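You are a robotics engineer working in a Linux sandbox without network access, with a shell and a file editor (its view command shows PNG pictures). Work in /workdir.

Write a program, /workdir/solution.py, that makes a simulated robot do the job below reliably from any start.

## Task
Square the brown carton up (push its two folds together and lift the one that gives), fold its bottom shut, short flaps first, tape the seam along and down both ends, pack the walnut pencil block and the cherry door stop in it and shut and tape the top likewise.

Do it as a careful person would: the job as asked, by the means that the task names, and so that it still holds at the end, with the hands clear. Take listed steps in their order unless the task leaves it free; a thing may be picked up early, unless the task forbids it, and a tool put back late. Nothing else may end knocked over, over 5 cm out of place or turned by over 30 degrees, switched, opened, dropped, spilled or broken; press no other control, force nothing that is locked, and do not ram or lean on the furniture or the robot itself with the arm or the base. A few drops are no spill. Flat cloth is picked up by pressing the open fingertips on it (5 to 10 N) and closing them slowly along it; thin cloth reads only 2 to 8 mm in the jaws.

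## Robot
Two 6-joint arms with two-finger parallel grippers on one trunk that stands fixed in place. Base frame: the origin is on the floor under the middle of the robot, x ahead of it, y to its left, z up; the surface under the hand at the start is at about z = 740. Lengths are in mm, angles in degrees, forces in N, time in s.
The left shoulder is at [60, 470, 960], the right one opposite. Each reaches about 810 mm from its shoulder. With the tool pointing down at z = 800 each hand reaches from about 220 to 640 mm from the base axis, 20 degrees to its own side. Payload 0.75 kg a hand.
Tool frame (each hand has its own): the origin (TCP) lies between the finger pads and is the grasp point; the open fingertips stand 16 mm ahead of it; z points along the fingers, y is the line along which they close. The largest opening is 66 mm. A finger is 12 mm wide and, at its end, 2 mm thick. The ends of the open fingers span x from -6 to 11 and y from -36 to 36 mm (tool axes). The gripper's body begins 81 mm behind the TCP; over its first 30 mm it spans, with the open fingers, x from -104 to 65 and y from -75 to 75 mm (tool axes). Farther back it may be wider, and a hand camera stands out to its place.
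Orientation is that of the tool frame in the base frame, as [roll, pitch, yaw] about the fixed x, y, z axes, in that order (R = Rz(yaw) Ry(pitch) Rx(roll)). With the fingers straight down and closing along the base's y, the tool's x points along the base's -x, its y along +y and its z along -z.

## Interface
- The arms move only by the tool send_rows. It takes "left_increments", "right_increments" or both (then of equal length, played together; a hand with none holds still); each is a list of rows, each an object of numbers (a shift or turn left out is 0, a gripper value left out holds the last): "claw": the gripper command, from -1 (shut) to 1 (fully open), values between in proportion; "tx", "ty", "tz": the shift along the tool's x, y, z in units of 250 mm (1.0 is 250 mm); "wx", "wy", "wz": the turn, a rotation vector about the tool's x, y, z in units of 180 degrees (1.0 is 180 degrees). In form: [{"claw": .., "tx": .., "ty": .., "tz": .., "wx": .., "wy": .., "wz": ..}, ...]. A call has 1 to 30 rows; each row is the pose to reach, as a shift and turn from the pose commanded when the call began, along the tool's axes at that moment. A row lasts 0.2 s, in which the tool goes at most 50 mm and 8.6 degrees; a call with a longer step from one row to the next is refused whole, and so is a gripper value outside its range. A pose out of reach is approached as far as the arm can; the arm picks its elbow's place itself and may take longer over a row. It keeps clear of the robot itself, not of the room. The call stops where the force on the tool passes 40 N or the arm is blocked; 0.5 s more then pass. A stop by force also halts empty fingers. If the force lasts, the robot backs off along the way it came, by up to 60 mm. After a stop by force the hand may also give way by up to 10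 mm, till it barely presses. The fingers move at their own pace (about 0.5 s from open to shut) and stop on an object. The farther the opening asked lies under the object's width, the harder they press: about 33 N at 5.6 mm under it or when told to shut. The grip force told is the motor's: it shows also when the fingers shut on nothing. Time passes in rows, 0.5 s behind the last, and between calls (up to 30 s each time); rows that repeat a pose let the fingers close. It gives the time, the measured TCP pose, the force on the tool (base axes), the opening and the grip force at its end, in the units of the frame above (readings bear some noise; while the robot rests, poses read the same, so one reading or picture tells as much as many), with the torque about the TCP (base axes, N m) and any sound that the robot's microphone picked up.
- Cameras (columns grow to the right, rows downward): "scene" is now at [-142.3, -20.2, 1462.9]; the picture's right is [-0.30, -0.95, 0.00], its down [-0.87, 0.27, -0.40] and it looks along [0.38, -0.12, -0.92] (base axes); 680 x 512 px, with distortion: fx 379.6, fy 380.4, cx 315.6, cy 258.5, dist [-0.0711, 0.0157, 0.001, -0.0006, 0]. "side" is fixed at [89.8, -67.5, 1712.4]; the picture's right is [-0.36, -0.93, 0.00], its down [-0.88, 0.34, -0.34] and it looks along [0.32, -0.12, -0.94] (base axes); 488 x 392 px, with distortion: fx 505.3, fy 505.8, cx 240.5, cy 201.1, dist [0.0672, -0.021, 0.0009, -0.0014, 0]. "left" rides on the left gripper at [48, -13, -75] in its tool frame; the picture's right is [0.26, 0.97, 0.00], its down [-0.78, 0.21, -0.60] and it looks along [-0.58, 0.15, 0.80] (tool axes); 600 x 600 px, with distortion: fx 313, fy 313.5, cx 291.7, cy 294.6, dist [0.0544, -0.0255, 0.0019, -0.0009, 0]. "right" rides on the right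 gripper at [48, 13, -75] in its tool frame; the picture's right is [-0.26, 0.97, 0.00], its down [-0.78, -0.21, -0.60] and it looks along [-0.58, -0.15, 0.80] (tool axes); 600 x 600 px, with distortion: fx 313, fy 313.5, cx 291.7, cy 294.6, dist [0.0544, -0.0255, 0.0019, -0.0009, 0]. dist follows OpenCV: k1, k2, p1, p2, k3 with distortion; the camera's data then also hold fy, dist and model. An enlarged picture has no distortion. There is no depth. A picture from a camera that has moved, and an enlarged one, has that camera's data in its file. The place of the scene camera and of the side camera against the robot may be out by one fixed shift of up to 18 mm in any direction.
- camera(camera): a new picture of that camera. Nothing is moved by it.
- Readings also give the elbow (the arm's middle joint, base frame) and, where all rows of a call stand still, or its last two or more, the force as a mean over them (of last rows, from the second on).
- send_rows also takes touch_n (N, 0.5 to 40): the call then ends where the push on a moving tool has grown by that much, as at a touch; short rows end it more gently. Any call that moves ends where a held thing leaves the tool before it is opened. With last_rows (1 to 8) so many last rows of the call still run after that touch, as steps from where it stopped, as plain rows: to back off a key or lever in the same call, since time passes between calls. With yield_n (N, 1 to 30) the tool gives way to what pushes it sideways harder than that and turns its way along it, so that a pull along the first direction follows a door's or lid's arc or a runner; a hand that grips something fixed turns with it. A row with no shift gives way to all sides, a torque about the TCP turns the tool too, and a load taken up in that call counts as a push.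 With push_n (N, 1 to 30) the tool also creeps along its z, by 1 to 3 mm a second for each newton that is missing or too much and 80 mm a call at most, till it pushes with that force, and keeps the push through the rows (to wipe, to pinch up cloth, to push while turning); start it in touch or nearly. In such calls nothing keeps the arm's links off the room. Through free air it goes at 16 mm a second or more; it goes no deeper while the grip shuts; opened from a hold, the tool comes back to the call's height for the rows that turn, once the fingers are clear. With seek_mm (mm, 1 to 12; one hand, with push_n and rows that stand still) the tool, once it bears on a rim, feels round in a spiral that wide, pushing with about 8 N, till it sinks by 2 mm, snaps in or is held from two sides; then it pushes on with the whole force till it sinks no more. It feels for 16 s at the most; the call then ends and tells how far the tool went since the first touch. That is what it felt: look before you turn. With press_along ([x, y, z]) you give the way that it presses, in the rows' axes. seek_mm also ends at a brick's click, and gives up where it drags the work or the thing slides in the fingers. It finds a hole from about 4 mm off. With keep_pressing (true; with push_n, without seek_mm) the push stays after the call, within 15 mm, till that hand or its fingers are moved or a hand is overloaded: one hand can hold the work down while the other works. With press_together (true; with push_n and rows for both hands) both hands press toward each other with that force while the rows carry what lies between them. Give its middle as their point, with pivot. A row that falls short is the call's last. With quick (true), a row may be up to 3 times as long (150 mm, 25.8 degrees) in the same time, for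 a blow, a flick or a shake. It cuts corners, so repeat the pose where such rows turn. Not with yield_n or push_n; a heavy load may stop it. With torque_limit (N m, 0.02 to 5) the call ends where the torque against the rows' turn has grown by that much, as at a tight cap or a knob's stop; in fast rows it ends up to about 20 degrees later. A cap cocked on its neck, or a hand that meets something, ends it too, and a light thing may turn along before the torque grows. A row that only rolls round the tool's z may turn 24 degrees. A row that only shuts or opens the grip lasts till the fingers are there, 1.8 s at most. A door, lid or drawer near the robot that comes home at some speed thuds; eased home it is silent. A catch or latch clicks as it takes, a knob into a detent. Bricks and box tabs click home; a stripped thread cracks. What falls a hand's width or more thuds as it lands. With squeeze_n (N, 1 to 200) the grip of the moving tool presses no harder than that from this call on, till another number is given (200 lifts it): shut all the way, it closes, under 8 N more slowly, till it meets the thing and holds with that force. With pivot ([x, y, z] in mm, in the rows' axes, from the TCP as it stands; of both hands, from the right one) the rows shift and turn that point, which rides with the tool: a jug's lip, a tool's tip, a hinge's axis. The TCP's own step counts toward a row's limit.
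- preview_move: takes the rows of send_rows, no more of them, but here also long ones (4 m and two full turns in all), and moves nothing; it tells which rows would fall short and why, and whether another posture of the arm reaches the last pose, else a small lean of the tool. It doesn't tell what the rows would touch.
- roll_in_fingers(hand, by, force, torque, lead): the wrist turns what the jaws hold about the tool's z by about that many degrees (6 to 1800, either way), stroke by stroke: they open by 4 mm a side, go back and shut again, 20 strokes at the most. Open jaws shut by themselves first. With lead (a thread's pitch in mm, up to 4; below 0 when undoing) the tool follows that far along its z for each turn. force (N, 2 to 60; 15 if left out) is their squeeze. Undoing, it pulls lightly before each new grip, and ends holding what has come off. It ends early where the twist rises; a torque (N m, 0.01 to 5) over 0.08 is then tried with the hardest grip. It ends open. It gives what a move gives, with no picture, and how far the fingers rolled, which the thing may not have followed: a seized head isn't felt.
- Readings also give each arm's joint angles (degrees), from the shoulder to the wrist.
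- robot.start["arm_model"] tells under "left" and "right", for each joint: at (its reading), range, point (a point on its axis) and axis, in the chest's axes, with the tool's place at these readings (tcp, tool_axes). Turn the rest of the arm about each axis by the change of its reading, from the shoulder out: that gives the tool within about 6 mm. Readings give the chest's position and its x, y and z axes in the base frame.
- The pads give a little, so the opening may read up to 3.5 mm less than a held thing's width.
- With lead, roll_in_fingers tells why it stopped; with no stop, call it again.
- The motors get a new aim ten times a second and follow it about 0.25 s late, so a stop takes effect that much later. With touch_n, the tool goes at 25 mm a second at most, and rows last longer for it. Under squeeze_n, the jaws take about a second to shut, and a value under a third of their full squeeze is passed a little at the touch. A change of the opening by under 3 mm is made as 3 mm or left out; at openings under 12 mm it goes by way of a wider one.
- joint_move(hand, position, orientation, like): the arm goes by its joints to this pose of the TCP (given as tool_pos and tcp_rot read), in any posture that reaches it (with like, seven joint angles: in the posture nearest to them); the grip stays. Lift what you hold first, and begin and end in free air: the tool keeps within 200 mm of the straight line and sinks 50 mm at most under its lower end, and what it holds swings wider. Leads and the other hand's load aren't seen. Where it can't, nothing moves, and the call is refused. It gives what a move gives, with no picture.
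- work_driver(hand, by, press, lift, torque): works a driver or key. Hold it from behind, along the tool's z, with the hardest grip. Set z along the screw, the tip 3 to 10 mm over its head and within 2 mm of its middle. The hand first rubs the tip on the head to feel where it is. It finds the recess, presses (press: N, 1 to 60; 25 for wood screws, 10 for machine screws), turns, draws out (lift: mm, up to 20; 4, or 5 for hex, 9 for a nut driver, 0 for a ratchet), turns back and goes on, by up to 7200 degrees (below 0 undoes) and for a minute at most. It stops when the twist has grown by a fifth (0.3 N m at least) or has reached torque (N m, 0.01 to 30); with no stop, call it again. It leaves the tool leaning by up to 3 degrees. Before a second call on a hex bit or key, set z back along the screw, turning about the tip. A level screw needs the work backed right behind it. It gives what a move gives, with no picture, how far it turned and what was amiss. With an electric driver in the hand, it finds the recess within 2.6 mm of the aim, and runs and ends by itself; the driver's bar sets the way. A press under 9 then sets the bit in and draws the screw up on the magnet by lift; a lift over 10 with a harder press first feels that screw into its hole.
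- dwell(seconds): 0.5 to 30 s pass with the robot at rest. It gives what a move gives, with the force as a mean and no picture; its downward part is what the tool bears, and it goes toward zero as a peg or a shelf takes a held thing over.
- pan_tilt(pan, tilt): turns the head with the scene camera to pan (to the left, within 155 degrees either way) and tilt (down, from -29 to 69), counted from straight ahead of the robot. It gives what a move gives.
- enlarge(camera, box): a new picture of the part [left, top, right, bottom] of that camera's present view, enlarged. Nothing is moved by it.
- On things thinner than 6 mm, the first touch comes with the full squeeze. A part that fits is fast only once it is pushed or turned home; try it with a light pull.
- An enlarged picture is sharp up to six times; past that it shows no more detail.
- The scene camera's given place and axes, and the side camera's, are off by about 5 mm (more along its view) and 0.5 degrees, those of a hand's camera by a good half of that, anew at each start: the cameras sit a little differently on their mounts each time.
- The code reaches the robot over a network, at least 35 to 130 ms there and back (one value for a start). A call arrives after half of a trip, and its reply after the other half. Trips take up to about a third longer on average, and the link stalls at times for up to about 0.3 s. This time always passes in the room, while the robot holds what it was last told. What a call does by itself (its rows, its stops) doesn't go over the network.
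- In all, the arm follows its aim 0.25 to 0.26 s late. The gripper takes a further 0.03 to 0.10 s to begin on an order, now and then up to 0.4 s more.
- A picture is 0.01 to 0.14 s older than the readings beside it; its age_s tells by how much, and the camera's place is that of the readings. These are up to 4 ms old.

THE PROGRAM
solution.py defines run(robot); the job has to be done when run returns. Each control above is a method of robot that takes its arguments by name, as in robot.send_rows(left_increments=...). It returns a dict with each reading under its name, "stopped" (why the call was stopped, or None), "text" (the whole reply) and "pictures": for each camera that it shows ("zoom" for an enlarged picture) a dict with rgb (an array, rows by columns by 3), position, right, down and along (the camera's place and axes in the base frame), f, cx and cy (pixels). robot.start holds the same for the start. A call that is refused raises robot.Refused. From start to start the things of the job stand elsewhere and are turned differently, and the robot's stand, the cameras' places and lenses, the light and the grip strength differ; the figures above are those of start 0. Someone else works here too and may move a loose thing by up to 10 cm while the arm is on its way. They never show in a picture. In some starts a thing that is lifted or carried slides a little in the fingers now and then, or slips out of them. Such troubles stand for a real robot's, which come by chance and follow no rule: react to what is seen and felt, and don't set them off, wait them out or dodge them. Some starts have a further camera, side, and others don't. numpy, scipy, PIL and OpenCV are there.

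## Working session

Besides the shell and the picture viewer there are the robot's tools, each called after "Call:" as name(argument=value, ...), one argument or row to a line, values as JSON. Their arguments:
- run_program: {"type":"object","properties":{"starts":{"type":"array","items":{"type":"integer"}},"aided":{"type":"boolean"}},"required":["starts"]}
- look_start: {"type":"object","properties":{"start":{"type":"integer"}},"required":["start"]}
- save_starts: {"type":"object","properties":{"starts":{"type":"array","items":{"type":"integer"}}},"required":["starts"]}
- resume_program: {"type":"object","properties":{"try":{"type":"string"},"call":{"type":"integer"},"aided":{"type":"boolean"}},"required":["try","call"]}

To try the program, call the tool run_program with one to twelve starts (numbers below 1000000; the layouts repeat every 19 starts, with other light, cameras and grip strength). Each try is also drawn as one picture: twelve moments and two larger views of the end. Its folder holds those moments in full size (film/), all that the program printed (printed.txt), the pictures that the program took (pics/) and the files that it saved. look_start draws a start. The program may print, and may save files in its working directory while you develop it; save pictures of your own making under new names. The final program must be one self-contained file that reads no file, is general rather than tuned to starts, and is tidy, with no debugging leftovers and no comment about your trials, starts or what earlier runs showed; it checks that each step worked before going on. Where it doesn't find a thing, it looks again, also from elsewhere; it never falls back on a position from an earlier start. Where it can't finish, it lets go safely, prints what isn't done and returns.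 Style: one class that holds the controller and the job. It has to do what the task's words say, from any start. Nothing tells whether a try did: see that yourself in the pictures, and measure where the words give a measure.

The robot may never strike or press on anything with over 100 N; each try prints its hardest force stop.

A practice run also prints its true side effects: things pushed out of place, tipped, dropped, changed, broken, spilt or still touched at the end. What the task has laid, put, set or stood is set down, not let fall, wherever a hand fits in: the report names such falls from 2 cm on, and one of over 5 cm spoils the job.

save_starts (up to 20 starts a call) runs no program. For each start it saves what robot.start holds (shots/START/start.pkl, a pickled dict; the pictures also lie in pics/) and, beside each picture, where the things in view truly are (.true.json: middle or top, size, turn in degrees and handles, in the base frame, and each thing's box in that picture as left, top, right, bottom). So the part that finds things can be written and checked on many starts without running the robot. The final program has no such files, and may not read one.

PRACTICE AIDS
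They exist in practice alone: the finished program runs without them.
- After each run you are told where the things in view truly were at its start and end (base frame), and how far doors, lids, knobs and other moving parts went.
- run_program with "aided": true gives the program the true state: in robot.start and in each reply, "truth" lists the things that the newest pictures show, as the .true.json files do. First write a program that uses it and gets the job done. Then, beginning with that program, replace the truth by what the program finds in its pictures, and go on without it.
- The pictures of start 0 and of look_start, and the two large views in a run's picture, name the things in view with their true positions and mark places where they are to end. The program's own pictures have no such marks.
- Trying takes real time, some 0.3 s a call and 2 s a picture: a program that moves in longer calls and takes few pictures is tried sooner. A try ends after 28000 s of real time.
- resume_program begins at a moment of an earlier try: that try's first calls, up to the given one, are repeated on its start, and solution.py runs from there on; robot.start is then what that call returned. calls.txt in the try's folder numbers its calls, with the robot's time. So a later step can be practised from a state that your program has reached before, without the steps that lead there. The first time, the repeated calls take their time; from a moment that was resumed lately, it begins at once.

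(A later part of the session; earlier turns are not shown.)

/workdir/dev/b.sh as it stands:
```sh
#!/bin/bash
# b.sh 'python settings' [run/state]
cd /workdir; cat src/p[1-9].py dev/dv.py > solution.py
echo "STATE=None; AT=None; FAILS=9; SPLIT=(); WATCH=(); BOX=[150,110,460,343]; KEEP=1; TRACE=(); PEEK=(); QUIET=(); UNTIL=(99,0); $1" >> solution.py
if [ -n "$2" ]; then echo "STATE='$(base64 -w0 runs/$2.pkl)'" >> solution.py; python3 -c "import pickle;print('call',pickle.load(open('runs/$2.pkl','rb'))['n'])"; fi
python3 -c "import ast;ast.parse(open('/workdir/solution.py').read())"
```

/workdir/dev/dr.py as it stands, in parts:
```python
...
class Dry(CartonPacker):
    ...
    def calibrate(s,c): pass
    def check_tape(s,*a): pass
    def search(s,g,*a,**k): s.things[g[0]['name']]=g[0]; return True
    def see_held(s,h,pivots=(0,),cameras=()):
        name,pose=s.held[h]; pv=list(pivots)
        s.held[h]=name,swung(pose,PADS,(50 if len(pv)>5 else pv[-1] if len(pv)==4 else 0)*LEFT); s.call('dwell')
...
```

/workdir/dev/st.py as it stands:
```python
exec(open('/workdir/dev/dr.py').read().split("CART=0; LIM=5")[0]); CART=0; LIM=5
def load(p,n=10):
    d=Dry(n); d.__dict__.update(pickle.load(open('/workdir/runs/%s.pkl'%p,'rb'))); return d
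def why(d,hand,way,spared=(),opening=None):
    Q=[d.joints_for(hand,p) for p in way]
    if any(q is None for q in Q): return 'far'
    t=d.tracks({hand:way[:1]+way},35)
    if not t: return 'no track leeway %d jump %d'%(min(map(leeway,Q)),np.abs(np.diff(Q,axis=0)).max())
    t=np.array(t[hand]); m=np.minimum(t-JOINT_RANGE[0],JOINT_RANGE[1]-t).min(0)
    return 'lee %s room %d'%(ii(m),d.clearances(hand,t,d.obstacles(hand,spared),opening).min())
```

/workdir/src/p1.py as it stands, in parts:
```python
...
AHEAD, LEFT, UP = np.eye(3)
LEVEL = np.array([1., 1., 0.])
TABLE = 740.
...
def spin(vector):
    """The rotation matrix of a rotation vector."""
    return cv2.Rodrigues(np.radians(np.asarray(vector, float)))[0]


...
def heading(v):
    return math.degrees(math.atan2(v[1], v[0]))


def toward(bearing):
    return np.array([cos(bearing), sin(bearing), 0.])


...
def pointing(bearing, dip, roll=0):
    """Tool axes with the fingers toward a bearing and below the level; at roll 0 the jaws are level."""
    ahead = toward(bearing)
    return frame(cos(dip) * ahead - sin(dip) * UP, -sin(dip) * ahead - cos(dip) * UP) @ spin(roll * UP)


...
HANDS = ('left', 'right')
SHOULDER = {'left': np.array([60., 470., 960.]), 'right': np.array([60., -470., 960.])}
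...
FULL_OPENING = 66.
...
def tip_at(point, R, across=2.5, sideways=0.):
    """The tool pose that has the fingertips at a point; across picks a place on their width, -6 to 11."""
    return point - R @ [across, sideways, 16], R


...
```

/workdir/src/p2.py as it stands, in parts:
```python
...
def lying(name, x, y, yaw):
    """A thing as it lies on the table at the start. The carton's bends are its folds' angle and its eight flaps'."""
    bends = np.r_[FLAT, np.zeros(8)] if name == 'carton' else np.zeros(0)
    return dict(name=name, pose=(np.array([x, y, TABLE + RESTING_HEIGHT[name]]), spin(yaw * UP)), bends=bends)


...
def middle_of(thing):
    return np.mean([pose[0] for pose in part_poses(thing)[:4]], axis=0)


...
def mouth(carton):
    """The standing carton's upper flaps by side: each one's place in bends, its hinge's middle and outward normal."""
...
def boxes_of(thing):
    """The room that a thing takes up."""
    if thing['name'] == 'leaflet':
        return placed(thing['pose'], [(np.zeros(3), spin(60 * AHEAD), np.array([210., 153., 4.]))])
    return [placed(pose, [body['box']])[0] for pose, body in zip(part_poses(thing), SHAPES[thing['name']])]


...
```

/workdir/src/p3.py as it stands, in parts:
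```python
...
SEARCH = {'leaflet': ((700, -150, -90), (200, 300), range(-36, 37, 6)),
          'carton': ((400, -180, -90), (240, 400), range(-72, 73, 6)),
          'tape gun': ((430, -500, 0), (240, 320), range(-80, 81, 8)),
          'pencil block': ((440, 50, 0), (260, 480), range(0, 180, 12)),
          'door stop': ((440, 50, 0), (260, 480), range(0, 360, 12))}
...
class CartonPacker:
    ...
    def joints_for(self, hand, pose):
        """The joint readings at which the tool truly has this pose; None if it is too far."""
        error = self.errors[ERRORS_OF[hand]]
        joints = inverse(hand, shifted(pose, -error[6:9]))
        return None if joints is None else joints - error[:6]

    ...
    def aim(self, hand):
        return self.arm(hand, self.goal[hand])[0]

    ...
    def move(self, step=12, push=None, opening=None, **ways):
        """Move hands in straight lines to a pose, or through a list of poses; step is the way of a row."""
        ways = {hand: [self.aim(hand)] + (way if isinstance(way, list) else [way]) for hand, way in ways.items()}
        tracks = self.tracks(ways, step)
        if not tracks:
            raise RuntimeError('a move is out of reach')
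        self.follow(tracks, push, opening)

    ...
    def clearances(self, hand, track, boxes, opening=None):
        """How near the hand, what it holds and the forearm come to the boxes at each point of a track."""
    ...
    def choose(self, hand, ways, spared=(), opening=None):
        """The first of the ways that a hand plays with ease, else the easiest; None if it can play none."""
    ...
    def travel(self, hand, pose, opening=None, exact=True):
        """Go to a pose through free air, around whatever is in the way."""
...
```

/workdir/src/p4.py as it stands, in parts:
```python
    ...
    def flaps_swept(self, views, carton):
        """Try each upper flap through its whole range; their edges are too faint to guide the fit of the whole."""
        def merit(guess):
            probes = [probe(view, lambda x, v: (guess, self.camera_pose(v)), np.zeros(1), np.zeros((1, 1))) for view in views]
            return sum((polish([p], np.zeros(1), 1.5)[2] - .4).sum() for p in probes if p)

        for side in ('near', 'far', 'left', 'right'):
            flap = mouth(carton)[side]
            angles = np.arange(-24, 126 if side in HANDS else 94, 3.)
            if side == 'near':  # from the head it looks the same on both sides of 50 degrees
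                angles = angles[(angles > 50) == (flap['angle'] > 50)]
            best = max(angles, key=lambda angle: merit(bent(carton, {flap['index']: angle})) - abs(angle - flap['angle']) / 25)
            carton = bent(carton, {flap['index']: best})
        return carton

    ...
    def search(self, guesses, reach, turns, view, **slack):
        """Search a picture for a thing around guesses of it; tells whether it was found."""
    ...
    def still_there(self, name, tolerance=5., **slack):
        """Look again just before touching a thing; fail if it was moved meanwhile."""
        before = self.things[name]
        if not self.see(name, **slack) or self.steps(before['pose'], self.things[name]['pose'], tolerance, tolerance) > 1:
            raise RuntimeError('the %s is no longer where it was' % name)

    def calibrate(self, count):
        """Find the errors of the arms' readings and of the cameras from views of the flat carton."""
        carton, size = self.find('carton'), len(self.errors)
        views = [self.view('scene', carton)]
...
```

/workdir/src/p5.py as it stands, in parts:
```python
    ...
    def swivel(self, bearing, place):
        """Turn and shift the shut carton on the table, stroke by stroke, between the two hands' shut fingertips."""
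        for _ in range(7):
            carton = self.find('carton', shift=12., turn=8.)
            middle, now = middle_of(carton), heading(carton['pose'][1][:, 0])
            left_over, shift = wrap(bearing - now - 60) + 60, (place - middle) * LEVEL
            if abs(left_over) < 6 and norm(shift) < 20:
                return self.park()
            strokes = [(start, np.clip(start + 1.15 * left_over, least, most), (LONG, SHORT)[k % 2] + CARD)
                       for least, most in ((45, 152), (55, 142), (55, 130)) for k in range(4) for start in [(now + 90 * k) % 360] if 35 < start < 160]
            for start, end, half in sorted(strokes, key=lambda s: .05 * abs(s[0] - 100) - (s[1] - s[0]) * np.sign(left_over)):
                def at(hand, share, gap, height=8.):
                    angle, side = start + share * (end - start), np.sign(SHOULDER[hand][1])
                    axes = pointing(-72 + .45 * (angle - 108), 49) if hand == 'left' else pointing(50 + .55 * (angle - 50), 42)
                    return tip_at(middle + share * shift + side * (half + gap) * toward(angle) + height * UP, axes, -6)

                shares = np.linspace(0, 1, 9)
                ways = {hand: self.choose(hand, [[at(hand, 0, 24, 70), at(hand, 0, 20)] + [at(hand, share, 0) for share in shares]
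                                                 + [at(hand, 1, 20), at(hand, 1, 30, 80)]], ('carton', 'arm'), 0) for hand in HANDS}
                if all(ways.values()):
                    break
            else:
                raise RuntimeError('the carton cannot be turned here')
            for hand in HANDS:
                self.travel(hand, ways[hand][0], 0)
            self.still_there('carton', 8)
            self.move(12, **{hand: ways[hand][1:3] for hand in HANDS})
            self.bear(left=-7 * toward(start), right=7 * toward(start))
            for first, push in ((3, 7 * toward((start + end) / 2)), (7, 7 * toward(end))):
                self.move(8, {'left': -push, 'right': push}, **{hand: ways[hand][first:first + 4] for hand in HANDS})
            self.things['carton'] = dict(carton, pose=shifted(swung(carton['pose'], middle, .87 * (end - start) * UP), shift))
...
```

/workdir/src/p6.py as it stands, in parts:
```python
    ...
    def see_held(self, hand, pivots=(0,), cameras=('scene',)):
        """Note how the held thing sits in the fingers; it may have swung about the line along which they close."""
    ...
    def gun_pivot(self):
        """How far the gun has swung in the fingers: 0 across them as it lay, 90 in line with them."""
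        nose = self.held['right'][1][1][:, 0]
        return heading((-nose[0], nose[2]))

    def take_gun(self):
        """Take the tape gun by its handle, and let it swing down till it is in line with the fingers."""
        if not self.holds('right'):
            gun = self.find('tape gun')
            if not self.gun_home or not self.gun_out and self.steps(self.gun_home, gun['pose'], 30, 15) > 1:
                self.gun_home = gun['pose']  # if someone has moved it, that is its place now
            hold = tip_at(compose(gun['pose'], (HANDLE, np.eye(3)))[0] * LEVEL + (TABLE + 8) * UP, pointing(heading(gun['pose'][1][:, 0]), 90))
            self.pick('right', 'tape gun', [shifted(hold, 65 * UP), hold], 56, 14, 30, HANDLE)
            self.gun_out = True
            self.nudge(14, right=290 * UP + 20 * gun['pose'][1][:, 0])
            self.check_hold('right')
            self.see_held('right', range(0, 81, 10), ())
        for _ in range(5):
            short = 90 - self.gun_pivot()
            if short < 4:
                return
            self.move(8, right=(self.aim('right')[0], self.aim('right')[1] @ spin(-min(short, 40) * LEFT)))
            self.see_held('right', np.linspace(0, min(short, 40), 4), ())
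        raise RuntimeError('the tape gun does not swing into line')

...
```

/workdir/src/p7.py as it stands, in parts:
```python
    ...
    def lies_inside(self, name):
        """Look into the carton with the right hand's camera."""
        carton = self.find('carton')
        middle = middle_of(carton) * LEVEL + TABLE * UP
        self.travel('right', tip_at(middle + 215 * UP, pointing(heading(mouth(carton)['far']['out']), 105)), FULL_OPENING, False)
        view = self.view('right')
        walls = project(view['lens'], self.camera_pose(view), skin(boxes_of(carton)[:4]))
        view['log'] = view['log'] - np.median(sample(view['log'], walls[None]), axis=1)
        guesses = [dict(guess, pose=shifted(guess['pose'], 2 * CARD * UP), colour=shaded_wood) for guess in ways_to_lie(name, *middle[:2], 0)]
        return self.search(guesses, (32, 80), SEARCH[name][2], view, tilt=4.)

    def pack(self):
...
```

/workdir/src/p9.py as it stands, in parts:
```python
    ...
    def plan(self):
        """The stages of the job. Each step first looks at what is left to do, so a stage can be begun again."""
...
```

View /tmp/m.png

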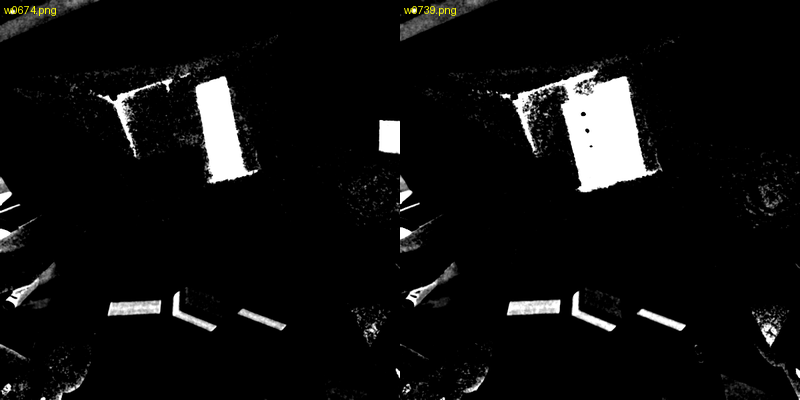

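```bash
cd /workdir; python3 - <<'E'
p=open('src/p7.py').read()
p=p.replace('''        return self.search(guesses, (32, 80), SEARCH[name][2], view, tilt=4.)
''','''        before = self.things[name]
        if self.search(guesses, (32, 80), SEARCH[name][2], view, tilt=4.):
            if all(math.dist(self.things[name]['pose'][0], self.things[other]['pose'][0]) > 25 for other in self.packed):
                return True
        self.things[name] = before
        return False
''')
open('src/p7.py','w').write(p)
p=open('src/p6.py').read()
p=p.replace('''        for _ in range(5):
            short = 90 - self.gun_pivot()
            if short < 4:
                return
            self.move(8, right=(self.aim('right')[0], self.aim('right')[1] @ spin(-min(short, 40) * LEFT)))
            self.see_held('right', np.linspace(0, min(short, 40), 4), ())''','''        for _ in range(7):
            if self.gun_pivot() > 86:
                return
            turn = np.clip(90 - self.gun_pivot(), 8, 40)
            self.move(8, right=(self.aim('right')[0], self.aim('right')[1] @ spin(-turn * LEFT)))
            self.see_held('right', np.linspace(0, max(turn, 18), 4), ())''')
open('src/p6.py','w').write(p)
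p=open('src/p4.py').read()
p=p.replace('''            angles = np.arange(-24, 126 if side in HANDS else 94, 3.)
''','''            if side in HANDS and mouth(carton)['far']['angle'] > 60:  # it is covered
                continue
            angles = np.arange(-24, 126 if side in HANDS else 94, 3.)
''')
open('src/p4.py','w').write(p)
E
cat > /tmp/t.py <<'E'
exec(open('/workdir/dev/st.py').read())
d=Dry(14); print(d.lay)
try:
    for words,*steps in d.plan():
        for st in steps: st()
except RuntimeError as e:
    tb=e.__traceback__
    while tb.tb_next: tb=tb.tb_next
    L=tb.tb_frame.f_locals; print(L['now'],L['left_over'],L['strokes'],L['middle'],L['shift'])
    at=L['at']
    for hand in HANDS:
        way=[at(hand, 0, 24, 70), at(hand, 0, 20)] + [at(hand, share, 0) for share in L['shares']]+ [at(hand, 1, 20), at(hand, 1, 30, 80)]
        print(hand,why(d,hand,way,('carton','arm'),0))
        for p in way: print('   ',why(d,hand,[p],('carton','arm'),0), [ (n,round(d.clearances(hand,[d.joints_for(hand,p)],boxes_of(t),0)[0])) for n,t in d.things.items() if n!='carton'] if d.joints_for(hand,p) is not None else '')
E
python3 /tmp/t.py
```

```text
{'carton': (345.0, -130.0, -90.0), 'pencil block': (415.0, 200.0, -90.0), 'door stop': (293.0, 263.0, 162.0), 'tape gun': (365.0, -480.0, 0.0), 'leaflet': (np.float64(620.7228874430474), np.float64(-122.8531139625438), -90.03965832012345)}Traceback (most recent call last):
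  File "/tmp/t.py", line 5, in <module>
    for st in steps: st()
                     ~~^^
  File "job", line 1783, in pack
  File "job", line 1754, in lies_inside
TypeError: 'NoneType' object is not subscriptable
```

```bash
cd /workdir; python3 - <<'E'
p=open('dev/dr.py').read()
p=p.replace("    def check_tape(s,*a): pass\n","    def check_tape(s,*a): pass\n    def lies_inside(s,name):\n        c=s.things['carton']; m=middle_of(c)*LEVEL+TABLE*UP; s.travel('right', tip_at(m + 215 * UP, pointing(heading(mouth(c)['far']['out']), 105)), FULL_OPENING, False); s.things[name]=lying(name,m[0],m[1]+25,0); return True\n")
open('dev/dr.py','w').write(p)
E
python3 /tmp/t.py
```

```text
{'carton': (345.0, -130.0, -90.0), 'pencil block': (415.0, 200.0, -90.0), 'door stop': (293.0, 263.0, 162.0), 'tape gun': (365.0, -480.0, 0.0), 'leaflet': (np.float64(620.7228874430474), np.float64(-122.8531139625438), -90.03965832012345)}
90.0 180.0 [(90.0, np.float64(152.0), 108.4), (90.0, np.float64(142.0), 108.4), (90.0, np.float64(130.0), 108.4)] [ 375.  -150.   792.5] [ 0.  0. -0.]
left lee [107,30,66,113,1,92] room 19
    lee [125,40,70,128,23,107] room 60 [('leaflet', 60), ('tape gun', 60)]
    lee [125,32,71,113,18,92] room 48 [('leaflet', 60), ('tape gun', 60)]
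    lee [123,30,66,119,18,99] room 48 [('leaflet', 60), ('tape gun', 60)]
    lee [122,31,69,118,15,100] room 48 [('leaflet', 60), ('tape gun', 60)]
    lee [120,32,70,118,12,103] room 48 [('leaflet', 60), ('tape gun', 60)]
    lee [118,33,72,119,9,107] room 48 [('leaflet', 60), ('tape gun', 60)]
    lee [116,34,73,122,6,114] room 48 [('leaflet', 60), ('tape gun', 60)]
    lee [114,34,74,131,4,125] room 47 [('leaflet', 60), ('tape gun', 60)]
    lee [112,34,74,149,2,146] room 38 [('leaflet', 60), ('tape gun', 60)]
    lee [110,34,74,173,1,173] room 31 [('leaflet', 60), ('tape gun', 60)]
    lee [108,34,73,148,2,145] room 24 [('leaflet', 60), ('tape gun', 60)]
    lee [108,36,76,127,1,123] room 19 [('leaflet', 60), ('tape gun', 60)]
    lee [107,46,75,158,9,155] room 60 [('leaflet', 60), ('tape gun', 60)]
right lee [163,35,39,76,37,23] room 35
    lee [168,63,39,95,39,43] room 60 [('leaflet', 60), ('tape gun', 60)]
    lee [167,50,39,80,38,23] room 35 [('leaflet', 60), ('tape gun', 35)]
    lee [163,50,40,76,37,24] room 46 [('leaflet', 60), ('tape gun', 49)]
    lee [164,48,43,82,38,27] room 45 [('leaflet', 60), ('tape gun', 46)]
    lee [165,47,47,88,39,30] room 45 [('leaflet', 60), ('tape gun', 45)]
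    lee [165,45,50,92,41,33] room 46 [('leaflet', 60), ('tape gun', 46)]
    lee [166,43,54,97,43,36] room 46 [('leaflet', 60), ('tape gun', 47)]
    lee [166,42,58,101,45,38] room 46 [('leaflet', 60), ('tape gun', 50)]
    lee [165,40,62,104,47,40] room 46 [('leaflet', 60), ('tape gun', 53)]
    lee [165,38,66,107,49,42] room 46 [('leaflet', 60), ('tape gun', 56)]
    lee [165,36,70,110,51,44] room 46 [('leaflet', 60), ('tape gun', 60)]
    lee [167,35,73,113,53,45] room 46 [('leaflet', 51), ('tape gun', 48)]
    lee [168,44,75,119,59,55] room 60 [('leaflet', 60), ('tape gun', 60)]
```

```bash
cd /workdir; python3 - <<'E'
p=open('src/p5.py').read()
a=p.index("                def at(hand, share, gap, height=8.):"); b=p.index("                if all(ways.values()):\n                    break\n            else:\n                raise RuntimeError('the carton cannot be turned")
p=p[:a]+'''                def at(hand, dip, share, gap, height):
                    angle, side = start + share * (end - start), np.sign(SHOULDER[hand][1])
                    axes = pointing(-72 + .45 * (angle - 108) if hand == 'left' else 50 + .55 * (angle - 50), dip)
                    return tip_at(middle + share * shift + side * (half + gap) * toward(angle) + height * UP, axes, -6)

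                stages = [(0, 24, 70), (0, 20, 8), *((share, 0, 8) for share in np.linspace(0, 1, 9)), (1, 20, 8), (1, 30, 80)]
                ways = {hand: self.choose(hand, ([at(hand, dip, *stage) for stage in stages] for dip in dips), ('carton', 'arm'), 0)
                        for hand, dips in zip(HANDS, ((49, 54, 59), (42, 48)))}
'''+p[b:]
open('src/p5.py','w').write(p)
E
python3 dev/dr.py '[14,4]' | cut -c1-150 | grep -v '^tape\|^lower'; dev/b.sh "FAILS=5"
```

```text
14 25s rows 6341 [370,-145] [375,-150] [375,-150] [375,-150] ld rd lp rp
4 23s rows 6300 [370,-280] [385,-160] [385,-160] [385,-160] ld rd lp rp
put_gun_back:7 r joint 1 [(3, 14)]
swivel:31 l things 1 [(9, 14)]
swivel:26 r joint 2 [(1, 14), (4, 4)]
swivel:27 r joint 2 [(1, 14), (4, 4)]
swivel:29 r joint 1 [(4, 14)]
drag:20 l joint 1 [(3, 4)]
drag:21 l joint 1 [(3, 4)]
drag:22 l joint 1 [(4, 4)]
drag:22 l pitch 1 [(5, 4)]
drag:24 l joint 1 [(5, 4)]
drag:24 l pitch 1 [(5, 4)]
```

Call:
run_program(
  starts=[100,101,102,103],
  aided=true,
)

```text
start 100: the program ran to its end; ended at 977 s after 468 calls; force stops 0; side effects: none; picture: runs/080_start100/film.png
truly, at the start (base frame, mm): brown carton middle [347.0, -29.0, 742.0], turned -66.0 degrees; walnut pencil block middle [469.0, 221.0, 759.0], turned -94.0 degrees; brown carton inside top [306.0, -48.0, 818.0], turned -66.0 degrees; cherry door stop middle [339.0, 231.0, 757.0], turned 16.0 degrees; brown carton left wall middle [335.0, -2.0, 748.0], turned to 2.0 degrees (shut 90.0, open 0.0); brown carton front bottom flap middle [266.0, -66.0, 742.0], turned to 0.0 degrees (shut 90.0, open 0.0); brown carton back wall middle [408.0, -166.0, 751.0], turned to 178.0 degrees (shut 90.0, open 0.0); brown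 carton left bottom flap middle [257.0, -37.0, 748.0], turned to 0.0 degrees (shut 90.0, open 0.0); brown carton back bottom flap middle [327.0, -203.0, 751.0], turned to 0.0 degrees (shut 90.0, open 0.0); brown carton left top flap middle [412.0, 33.0, 748.0], turned to 0.0 degrees (shut 90.0, open 0.0); brown carton front top flap middle [428.0, 7.0, 742.0], turned to 0.0 degrees (shut 90.0, open 0.0); brown carton back top flap middle [489.0, -130.0, 751.0], turned to 0.0 degrees (shut 90.0, open 0.0); carton leaflet middle [702.0, -95.0, 873.0], turned -93.0 degrees
truly, at the end (base frame, mm): brown carton middle [318.0, -129.0, 866.0], turned -92.0 degrees; walnut pencil block middle [469.0, 221.0, 759.0], turned -94.0 degrees; brown carton inside top [395.0, -132.0, 911.0], turned -92.0 degrees; cherry door stop middle [339.0, 231.0, 757.0], turned 16.0 degrees; red tape gun middle [444.0, -512.0, 769.0], turned 5.0 degrees; blue buffing cloth middle [601.0, 405.0, 758.0], its own corners [[492.0, 376.0, 741.0], [600.0, 402.0, 741.0], [721.0, 472.0, 741.0], [624.0, 341.0, 741.0]], 26% lying open; brown carton right wall middle [391.0, -241.0, 866.0], turned to 88.7 degrees (shut 90.0, open 0.0); brown carton left wall middle [399.0, -27.0, 866.0], turned to 88.7 degrees (shut 90.0, open 0.0); brown carton right bottom flap middle [393.0, -202.0, 913.0], turned to 90.0 degrees (shut 90.0, open 0.0); brown carton left bottom flap middle [397.0, -65.0, 913.0], turned to 90.0 degrees (shut 90.0, open 0.0); brown carton left top flap middle [399.0, -27.0, 782.0], turned to 0.0 degrees (shut 90.0, open 0.0)
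truly, parts that move: brown carton left wall turns from 90 (shut) to 0 (open) degrees: 2 at the start, 2 to 135 on the way, 88.7 at the end; brown carton front bottom flap turns from 90 (shut) to 0 (open) degrees: 0 at the start, -1.5 to 90.3 on the way, 90.3 at the end; brown carton back wall turns from 90 (shut) to 0 (open) degrees: 178 at the start, 45 to 178 on the way, 91.3 at the end; brown carton left bottom flap turns from 90 (shut) to 0 (open) degrees: 0 at the start, 0 to 137.4 on the way, 90 at the end; brown carton back bottom flap turns from 90 (shut) to 0 (open) degrees: 0 at the start, -14 to 90.3 on the way, 90.3 at the end; brown carton left top flap turns from 90 (shut) to 0 (open) degrees: 0 at the start, 0 to 0 on the way, 0 at the end; brown carton front top flap turns from 90 (shut) to 0 (open) degrees: 0 at the start, 0 to 3 on the way, 0.8 at the end; brown carton back top flap turns from 90 (shut) to 0 (open) degrees: 0 at the start, -0.5 to 5 on the way, 1.5 at the end
4 see tape gun 0.62 at [449,-513,768] yaw 5 err [2,0,-1] 0 tilt 0/0
  449 held 0.56 at [422,-522,958] yaw 4 err [8,1,1] 3 tilt 70/75 in tool [-40,18,88] [0,-110,1] pivot 69
  451 held 0.54 at [422,-518,955] yaw 7 err [1,1,-1] 2 tilt 72/72 in tool [-8,19,99] [0,-89,1] pivot 91
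== 7_4 tape_half call 451 t 944 cpu 63
  452 see carton 0.67 at [395,-133,866] yaw -91 bends [88,63,84,46,83,2,0,1,0] true [89,90,90,90,90,1,2,0,0] err [-1,1,1] [0,1,0]
!! 453 7_4 the long flaps are not shut tape_half:1603 [89,90,90,90,90,1,2,0,0]
  458 held 0.55 at [419,-523,945] yaw 6 err [2,1,-2] 3 tilt 73/73 in tool [-8,19,100] [0,-88,1] pivot 91



............................................................................................................................................................................................................................................................................................................................................................................................................................................................................................................................................................................................................................................................................................................................................................................................................................................................................................................................................................................................................................................................................................................................................................................................................................................................................................................................................................................................................................................................................................................................................................
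!! 336 7_4 the tape does not hold the seam tape_half:1634 check_tape:1597 [89,?,?,90,90,?,?,0,0]
!! 375 7_4 the long flaps are not shut tape_half:1603 [89,90,90,90,90,1,2,0,0]
!! 412 7_4 the long flaps are not shut tape_half:1603 [89,90,90,90,90,1,2,0,0]
!! 453 7_4 the long flaps are not shut tape_half:1603 [89,90,90,90,90,1,2,0,0]
== end at (7, 0) call 468 t 977

start 101: the program ran to its end; ended at 1242 s after 592 calls; force stops 0; side effects: none; picture: runs/080_start101/film.png
truly, at the start (base frame, mm): brown carton middle [383.0, -276.0, 742.0], turned -82.0 degrees; walnut pencil block middle [554.0, -10.0, 759.0], turned -149.0 degrees; brown carton inside top [339.0, -282.0, 818.0], turned -82.0 degrees; cherry door stop middle [387.0, 123.0, 757.0], turned 87.0 degrees; brown carton back bottom flap middle [315.0, -436.0, 751.0], turned to 0.0 degrees (shut 90.0, open 0.0); brown carton back wall middle [403.0, -424.0, 751.0], turned to 178.0 degrees (shut 90.0, open 0.0); brown carton front bottom flap middle [295.0, -288.0, 742.0], turned to 0.0 degrees (shut 90.0, open 0.0); brown carton left bottom flap middle [295.0, -257.0, 748.0], turned to 0.0 degrees (shut 90.0, open 0.0); brown carton left wall middle [380.0, -246.0, 748.0], turned to 2.0 degrees (shut 90.0, open 0.0); brown carton back top flap middle [491.0, -413.0, 751.0], turned to 0.0 degrees (shut 90.0, open 0.0); brown carton front top flap middle [472.0, -264.0, 742.0], turned to 0.0 degrees (shut 90.0, open 0.0); brown carton left top flap middle [464.0, -235.0, 748.0], turned to 0.0 degrees (shut 90.0, open 0.0); red tape gun middle [436.0, -621.0, 769.0], turned 5.0 degrees
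truly, at the end (base frame, mm): brown carton middle [315.0, -152.0, 792.0], turned 89.0 degrees; walnut pencil block middle [556.0, 4.0, 759.0], turned -157.0 degrees; brown carton inside top [392.0, -154.0, 748.0], turned 89.0 degrees; cherry door stop middle [387.0, 123.0, 757.0], turned 87.0 degrees; red tape gun middle [439.0, -621.0, 769.0], turned 6.0 degrees; brown carton left top flap middle [390.0, -258.0, 877.0], turned to 0.9 degrees (shut 90.0, open 0.0); brown carton left wall middle [390.0, -259.0, 792.0], turned to 88.5 degrees (shut 90.0, open 0.0); brown carton right top flap middle [395.0, -45.0, 877.0], turned to 0.1 degrees (shut 90.0, open 0.0); blue buffing cloth middle [651.0, 255.0, 758.0], its own corners [[542.0, 226.0, 741.0], [650.0, 252.0, 741.0], [771.0, 322.0, 741.0], [674.0, 191.0, 741.0]], 26% lying open; brown carton right wall middle [395.0, -45.0, 792.0], turned to 88.5 degrees (shut 90.0, open 0.0); brown carton front top flap middle [316.0, -152.0, 881.0], turned to 1.1 degrees (shut 90.0, open 0.0); brown carton left bottom flap middle [390.0, -221.0, 746.0], turned to 90.0 degrees (shut 90.0, open 0.0)
truly, parts that move: brown carton back bottom flap turns from 90 (shut) to 0 (open) degrees: 0 at the start, -13.9 to 90.3 on the way, 90.3 at the end; brown carton back wall turns from 90 (shut) to 0 (open) degrees: 178 at the start, 45 to 178 on the way, 91.5 at the end; brown carton front bottom flap turns from 90 (shut) to 0 (open) degrees: 0 at the start, -1.4 to 90.3 on the way, 90.3 at the end; brown carton left bottom flap turns from 90 (shut) to 0 (open) degrees: 0 at the start, 0 to 137.8 on the way, 90 at the end; brown carton left wall turns from 90 (shut) to 0 (open) degrees: 2 at the start, 2 to 135 on the way, 88.5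 at the end; brown carton back top flap turns from 90 (shut) to 0 (open) degrees: 0 at the start, -14.2 to 6 on the way, -1.2 at the end; brown carton front top flap turns from 90 (shut) to 0 (open) degrees: 0 at the start, 0 to 4.5 on the way, 1.1 at the end; brown carton left top flap turns from 90 (shut) to 0 (open) degrees: 0 at the start, 0 to 1.5 on the way, 0.9 at the end
:1531 [88,?,?,?,?,?,?,1,?]
== 12_0 pack call 578 t 1218 cpu 79
  579 see carton 0.66 at [394,-150,866] yaw 88 bends [91,89,60,82,114,1,-1,2,0] true [88,?,?,?,?,?,?,1,0] err [2,2,74] [1,1,74]
  580 see pencil block 0.57 at [245,434,759] yaw 89 err [-311,430,0] 66 tilt 0/0
  584 see pencil block 0.55 at [245,433,759] yaw 90 err [-311,429,0] 67 tilt 0/0
!! 588 12_0 the left hand missed its hold pack:1776 hand_over:1685 pick:1534 [88,?,?,?,?,?,?,1,?]



............................................................................................................................................................................................................................................................................................................................................................................................................................................................................................................................................................................................................................................................................................................................................................................................................................................................................................................................................................................................................................................................................................................................................................................................................................................................................................................................................................................................................................................................................................................................................................
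!! 424 9_3 the long flaps are not shut tape_half:1603 [88,90,90,90,90,3,-1,1,0]
!! 557 12_0 the pencil block is no longer where it was pack:1776 hand_over:1685 pick:1531 [88,?,?,?,?,?,?,1,?]
!! 566 12_0 the pencil block is no longer where it was pack:1776 hand_over:1685 pick:1531 [88,?,?,?,?,?,?,1,?]
!! 575 12_0 the pencil block is no longer where it was pack:1776 hand_over:1685 pick:1531 [88,?,?,?,?,?,?,1,?]
!! 588 12_0 the left hand missed its hold pack:1776 hand_over:1685 pick:1534 [88,?,?,?,?,?,?,1,?]
== end at (12, 0) call 592 t 1242

start 102: the program ran to its end; ended at 152 s after 77 calls; force stops 0; side effects: none; picture: runs/080_start102/film.png
truly, at the start (base frame, mm): brown carton middle [461.0, -126.0, 742.0], turned -114.0 degrees; walnut pencil block middle [488.0, 200.0, 759.0], turned 41.0 degrees; brown carton inside top [420.0, -108.0, 818.0], turned -114.0 degrees; cherry door stop middle [315.0, 141.0, 757.0], turned -133.0 degrees; brown carton front bottom flap middle [380.0, -90.0, 742.0], turned to 0.0 degrees (shut 90.0, open 0.0); brown carton left bottom flap middle [395.0, -64.0, 748.0], turned to 0.0 degrees (shut 90.0, open 0.0); brown carton left wall middle [473.0, -98.0, 748.0], turned to 2.0 degrees (shut 90.0, open 0.0); brown carton back bottom flap middle [320.0, -227.0, 751.0], turned to 0.0 degrees (shut 90.0, open 0.0); brown carton back wall middle [401.0, -263.0, 751.0], turned to 178.0 degrees (shut 90.0, open 0.0); brown carton right bottom flap middle [311.0, -257.0, 744.0], turned to -0.0 degrees (shut 90.0, open 0.0); brown carton left top flap middle [551.0, -132.0, 748.0], turned to 0.0 degrees (shut 90.0, open 0.0); brown carton front top flap middle [543.0, -161.0, 742.0], turned to 0.0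 degrees (shut 90.0, open 0.0); brown carton back top flap middle [483.0, -298.0, 751.0], turned to 0.0 degrees (shut 90.0, open 0.0); carton leaflet middle [704.0, -151.0, 873.0], turned -101.0 degrees; red tape gun middle [425.0, -499.0, 769.0], turned 9.0 degrees
truly, at the end (base frame, mm): brown carton middle [461.0, -126.0, 742.0], turned -114.0 degrees; walnut pencil block middle [488.0, 200.0, 759.0], turned 41.0 degrees; brown carton inside top [420.0, -108.0, 818.0], turned -114.0 degrees; cherry door stop middle [315.0, 141.0, 757.0], turned -133.0 degrees; red tape gun middle [425.0, -499.0, 769.0], turned 9.0 degrees; blue buffing cloth middle [601.0, 405.0, 758.0], its own corners [[492.0, 376.0, 741.0], [600.0, 402.0, 741.0], [721.0, 472.0, 741.0], [624.0, 341.0, 741.0]], 26% lying open; brown carton right top flap middle [467.0, -324.0, 744.0], turned to -0.0 degrees (shut 90.0, open 0.0); brown carton right wall middle [389.0, -291.0, 744.0], turned to 2.0 degrees (shut 90.0, open 0.0); brown carton back top flap middle [483.0, -298.0, 751.0], turned to 0.0 degrees (shut 90.0, open 0.0); brown carton back wall middle [401.0, -263.0, 751.0], turned to 178.0 degrees (shut 90.0, open 0.0); brown carton right bottom flap middle [311.0, -257.0, 744.0], turned to -0.0 degrees (shut 90.0, open 0.0)
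truly, parts that move: brown carton front bottom flap turns from 90 (shut) to 0 (open) degrees: 0 at the start, 0 to 0 on the way, 0 at the end; brown carton left bottom flap turns from 90 (shut) to 0 (open) degrees: 0 at the start, 0 to 0 on the way, 0 at the end; brown carton left wall turns from 90 (shut) to 0 (open) degrees: 2 at the start, 2 to 2 on the way, 2 at the end; brown carton back bottom flap turns from 90 (shut) to 0 (open) degrees: 0 at the start, 0 to 0 on the way, 0 at the end; brown carton back wall turns from 90 (shut) to 0 (open) degrees: 178 at the start, 178 to 178 on the way, 178 at the end; brown carton right bottom flap turns from 90 (shut) to 0 (open) degrees: -0 at the start, -0 to -0 on the way, -0 at the end; brown carton left top flap turns from 90 (shut) to 0 (open) degrees: 0 at the start, 0 to 0 on the way, 0 at the end; brown carton front top flap turns from 90 (shut) to 0 (open) degrees: 0 at the start, 0 to 0 on the way, 0 at the end
 45 see carton 0.85 at [433,-204,746] yaw -113 bends [2,0,0,0,0,0,0,0,0] true [?,?,?,?,0,?,0,?,?] err [3,-10,-2]
  46 search tape gun FAIL
  49 search tape gun FAIL
  52 search tape gun FAIL
!! 55 0_0 the tape gun is not to be seen survey:1068 find:1011 [?,?,?,?,?,?,?,?,?]
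== 0_0 survey call 59 t 118 cpu 8
  62 see leaflet 0.72 at [681,-156,872] yaw -101
  63 see carton 0.85 at [433,-204,746] yaw -113 bends [2,0,0,-1,0,0,0,0,0] true [?,?,?,?,0,?,0,?,?] err [3,-10,-2]
  64 search tape gun FAIL
  67 search tape gun FAIL
  70 search tape gun FAIL
!! 73 0_0 the tape gun is not to be seen survey:1068 find:1011 [?,?,?,?,?,?,?,?,?]



............................................................................................................................................................................................................................................................................................................................................................................................................................................................................................................................................................................................................................................................................................................................................................................................................................................................................................................................................................................................................................................................................................................................................................................................................................................................................................................................................................................................................................................................................................................................................................
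!! 19 0_0 the tape gun is not to be seen survey:1068 find:1011 [?,?,?,?,?,?,?,?,?]
!! 37 0_0 the tape gun is not to be seen survey:1068 find:1011 [?,?,?,?,?,?,?,?,?]
!! 55 0_0 the tape gun is not to be seen survey:1068 find:1011 [?,?,?,?,?,?,?,?,?]
!! 73 0_0 the tape gun is not to be seen survey:1068 find:1011 [?,?,?,?,?,?,?,?,?]
== end at (0, 0) call 77 t 152

start 103: the program ran to its end; ended at 147 s after 78 calls; force stops 0; side effects: none; picture: runs/080_start103/film.png
truly, at the start (base frame, mm): brown carton middle [433.0, -178.0, 742.0], turned -96.0 degrees; walnut pencil block middle [540.0, 187.0, 759.0], turned -60.0 degrees; brown carton inside top [389.0, -173.0, 818.0], turned -96.0 degrees; cherry door stop middle [377.0, 154.0, 757.0], turned -57.0 degrees; brown carton left bottom flap middle [352.0, -139.0, 748.0], turned to 0.0 degrees (shut 90.0, open 0.0); brown carton front bottom flap middle [345.0, -169.0, 742.0], turned to 0.0 degrees (shut 90.0, open 0.0); brown carton left wall middle [436.0, -148.0, 748.0], turned to 2.0 degrees (shut 90.0, open 0.0); brown carton back bottom flap middle [330.0, -318.0, 751.0], turned to 0.0 degrees (shut 90.0, open 0.0); brown carton back wall middle [418.0, -327.0, 751.0], turned to 178.0 degrees (shut 90.0, open 0.0); brown carton left top flap middle [521.0, -156.0, 748.0], turned to 0.0 degrees (shut 90.0, open 0.0); brown carton front top flap middle [521.0, -187.0, 742.0], turned to 0.0 degrees (shut 90.0, open 0.0); brown carton right bottom flap middle [330.0, -348.0, 744.0], turned to -0.0 degrees (shut 90.0, open 0.0); brown carton back top flap middle [506.0, -336.0, 751.0], turned to 0.0 degrees (shut 90.0, open 0.0); red tape gun middle [465.0, -511.0, 769.0],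 turned -3.0 degrees; carton leaflet middle [757.0, -287.0, 873.0], turned -84.0 degrees
truly, at the end (base frame, mm): brown carton middle [433.0, -178.0, 742.0], turned -96.0 degrees; walnut pencil block middle [540.0, 187.0, 759.0], turned -60.0 degrees; brown carton inside top [389.0, -173.0, 818.0], turned -96.0 degrees; cherry door stop middle [377.0, 154.0, 757.0], turned -57.0 degrees; red tape gun middle [465.0, -511.0, 769.0], turned -3.0 degrees; brown carton right bottom flap middle [330.0, -348.0, 744.0], turned to -0.0 degrees (shut 90.0, open 0.0); brown carton right wall middle [415.0, -357.0, 744.0], turned to 2.0 degrees (shut 90.0, open 0.0); brown carton back bottom flap middle [330.0, -318.0, 751.0], turned to 0.0 degrees (shut 90.0, open 0.0); brown carton back wall middle [418.0, -327.0, 751.0], turned to 178.0 degrees (shut 90.0, open 0.0); brown carton right top flap middle [499.0, -365.0, 744.0], turned to -0.0 degrees (shut 90.0, open 0.0); blue buffing cloth middle [651.0, 355.0, 758.0], its own corners [[542.0, 326.0, 741.0], [650.0, 352.0, 741.0], [771.0, 422.0, 741.0], [674.0, 291.0, 741.0]], 26% lying open; brown carton back top flap middle [506.0, -336.0, 751.0], turned to 0.0 degrees (shut 90.0, open 0.0)
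truly, parts that move: brown carton left bottom flap turns from 90 (shut) to 0 (open) degrees: 0 at the start, 0 to 0 on the way, 0 at the end; brown carton front bottom flap turns from 90 (shut) to 0 (open) degrees: 0 at the start, 0 to 0 on the way, 0 at the end; brown carton left wall turns from 90 (shut) to 0 (open) degrees: 2 at the start, 2 to 2 on the way, 2 at the end; brown carton back bottom flap turns from 90 (shut) to 0 (open) degrees: 0 at the start, 0 to 0 on the way, 0 at the end; brown carton back wall turns from 90 (shut) to 0 (open) degrees: 178 at the start, 178 to 178 on the way, 178 at the end; brown carton left top flap turns from 90 (shut) to 0 (open) degrees: 0 at the start, 0 to 0 on the way, 0 at the end; brown carton front top flap turns from 90 (shut) to 0 (open) degrees: 0 at the start, 0 to 0 on the way, 0 at the end; brown carton right bottom flap turns from 90 (shut) to 0 (open) degrees: -0 at the start, -0 to -0 on the way, -0 at the end
 -85
  46 see carton 0.80 at [432,-234,746] yaw -95 bends [2,0,0,0,0,0,0,0,0] true [?,?,0,?,0,?,0,?,?] err [7,18,-1]
  47 search tape gun FAIL
  50 search tape gun FAIL
  53 search tape gun FAIL
!! 56 0_0 the tape gun is not to be seen survey:1068 find:1011 [?,?,?,?,?,?,?,?,?]
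== 0_0 survey call 60 t 114 cpu 8
  63 see leaflet 0.85 at [746,-271,871] yaw -85
  64 see carton 0.80 at [432,-234,746] yaw -95 bends [2,0,0,0,0,0,0,0,0] true [?,?,0,?,0,?,0,?,?] err [7,18,-1]
  65 search tape gun FAIL
  68 search tape gun FAIL
  71 search tape gun FAIL
!! 74 0_0 the tape gun is not to be seen survey:1068 find:1011 [?,?,?,?,?,?,?,?,?]



............................................................................................................................................................................................................................................................................................................................................................................................................................................................................................................................................................................................................................................................................................................................................................................................................................................................................................................................................................................................................................................................................................................................................................................................................................................................................................................................................................................................................................................................................................................................................................
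!! 20 0_0 the tape gun is not to be seen survey:1068 find:1011 [?,?,?,?,?,?,?,?,?]
!! 38 0_0 the tape gun is not to be seen survey:1068 find:1011 [?,?,?,?,?,?,?,?,?]
!! 56 0_0 the tape gun is not to be seen survey:1068 find:1011 [?,?,?,?,?,?,?,?,?]
!! 74 0_0 the tape gun is not to be seen survey:1068 find:1011 [?,?,?,?,?,?,?,?,?]
== end at (0, 0) call 78 t 147
```

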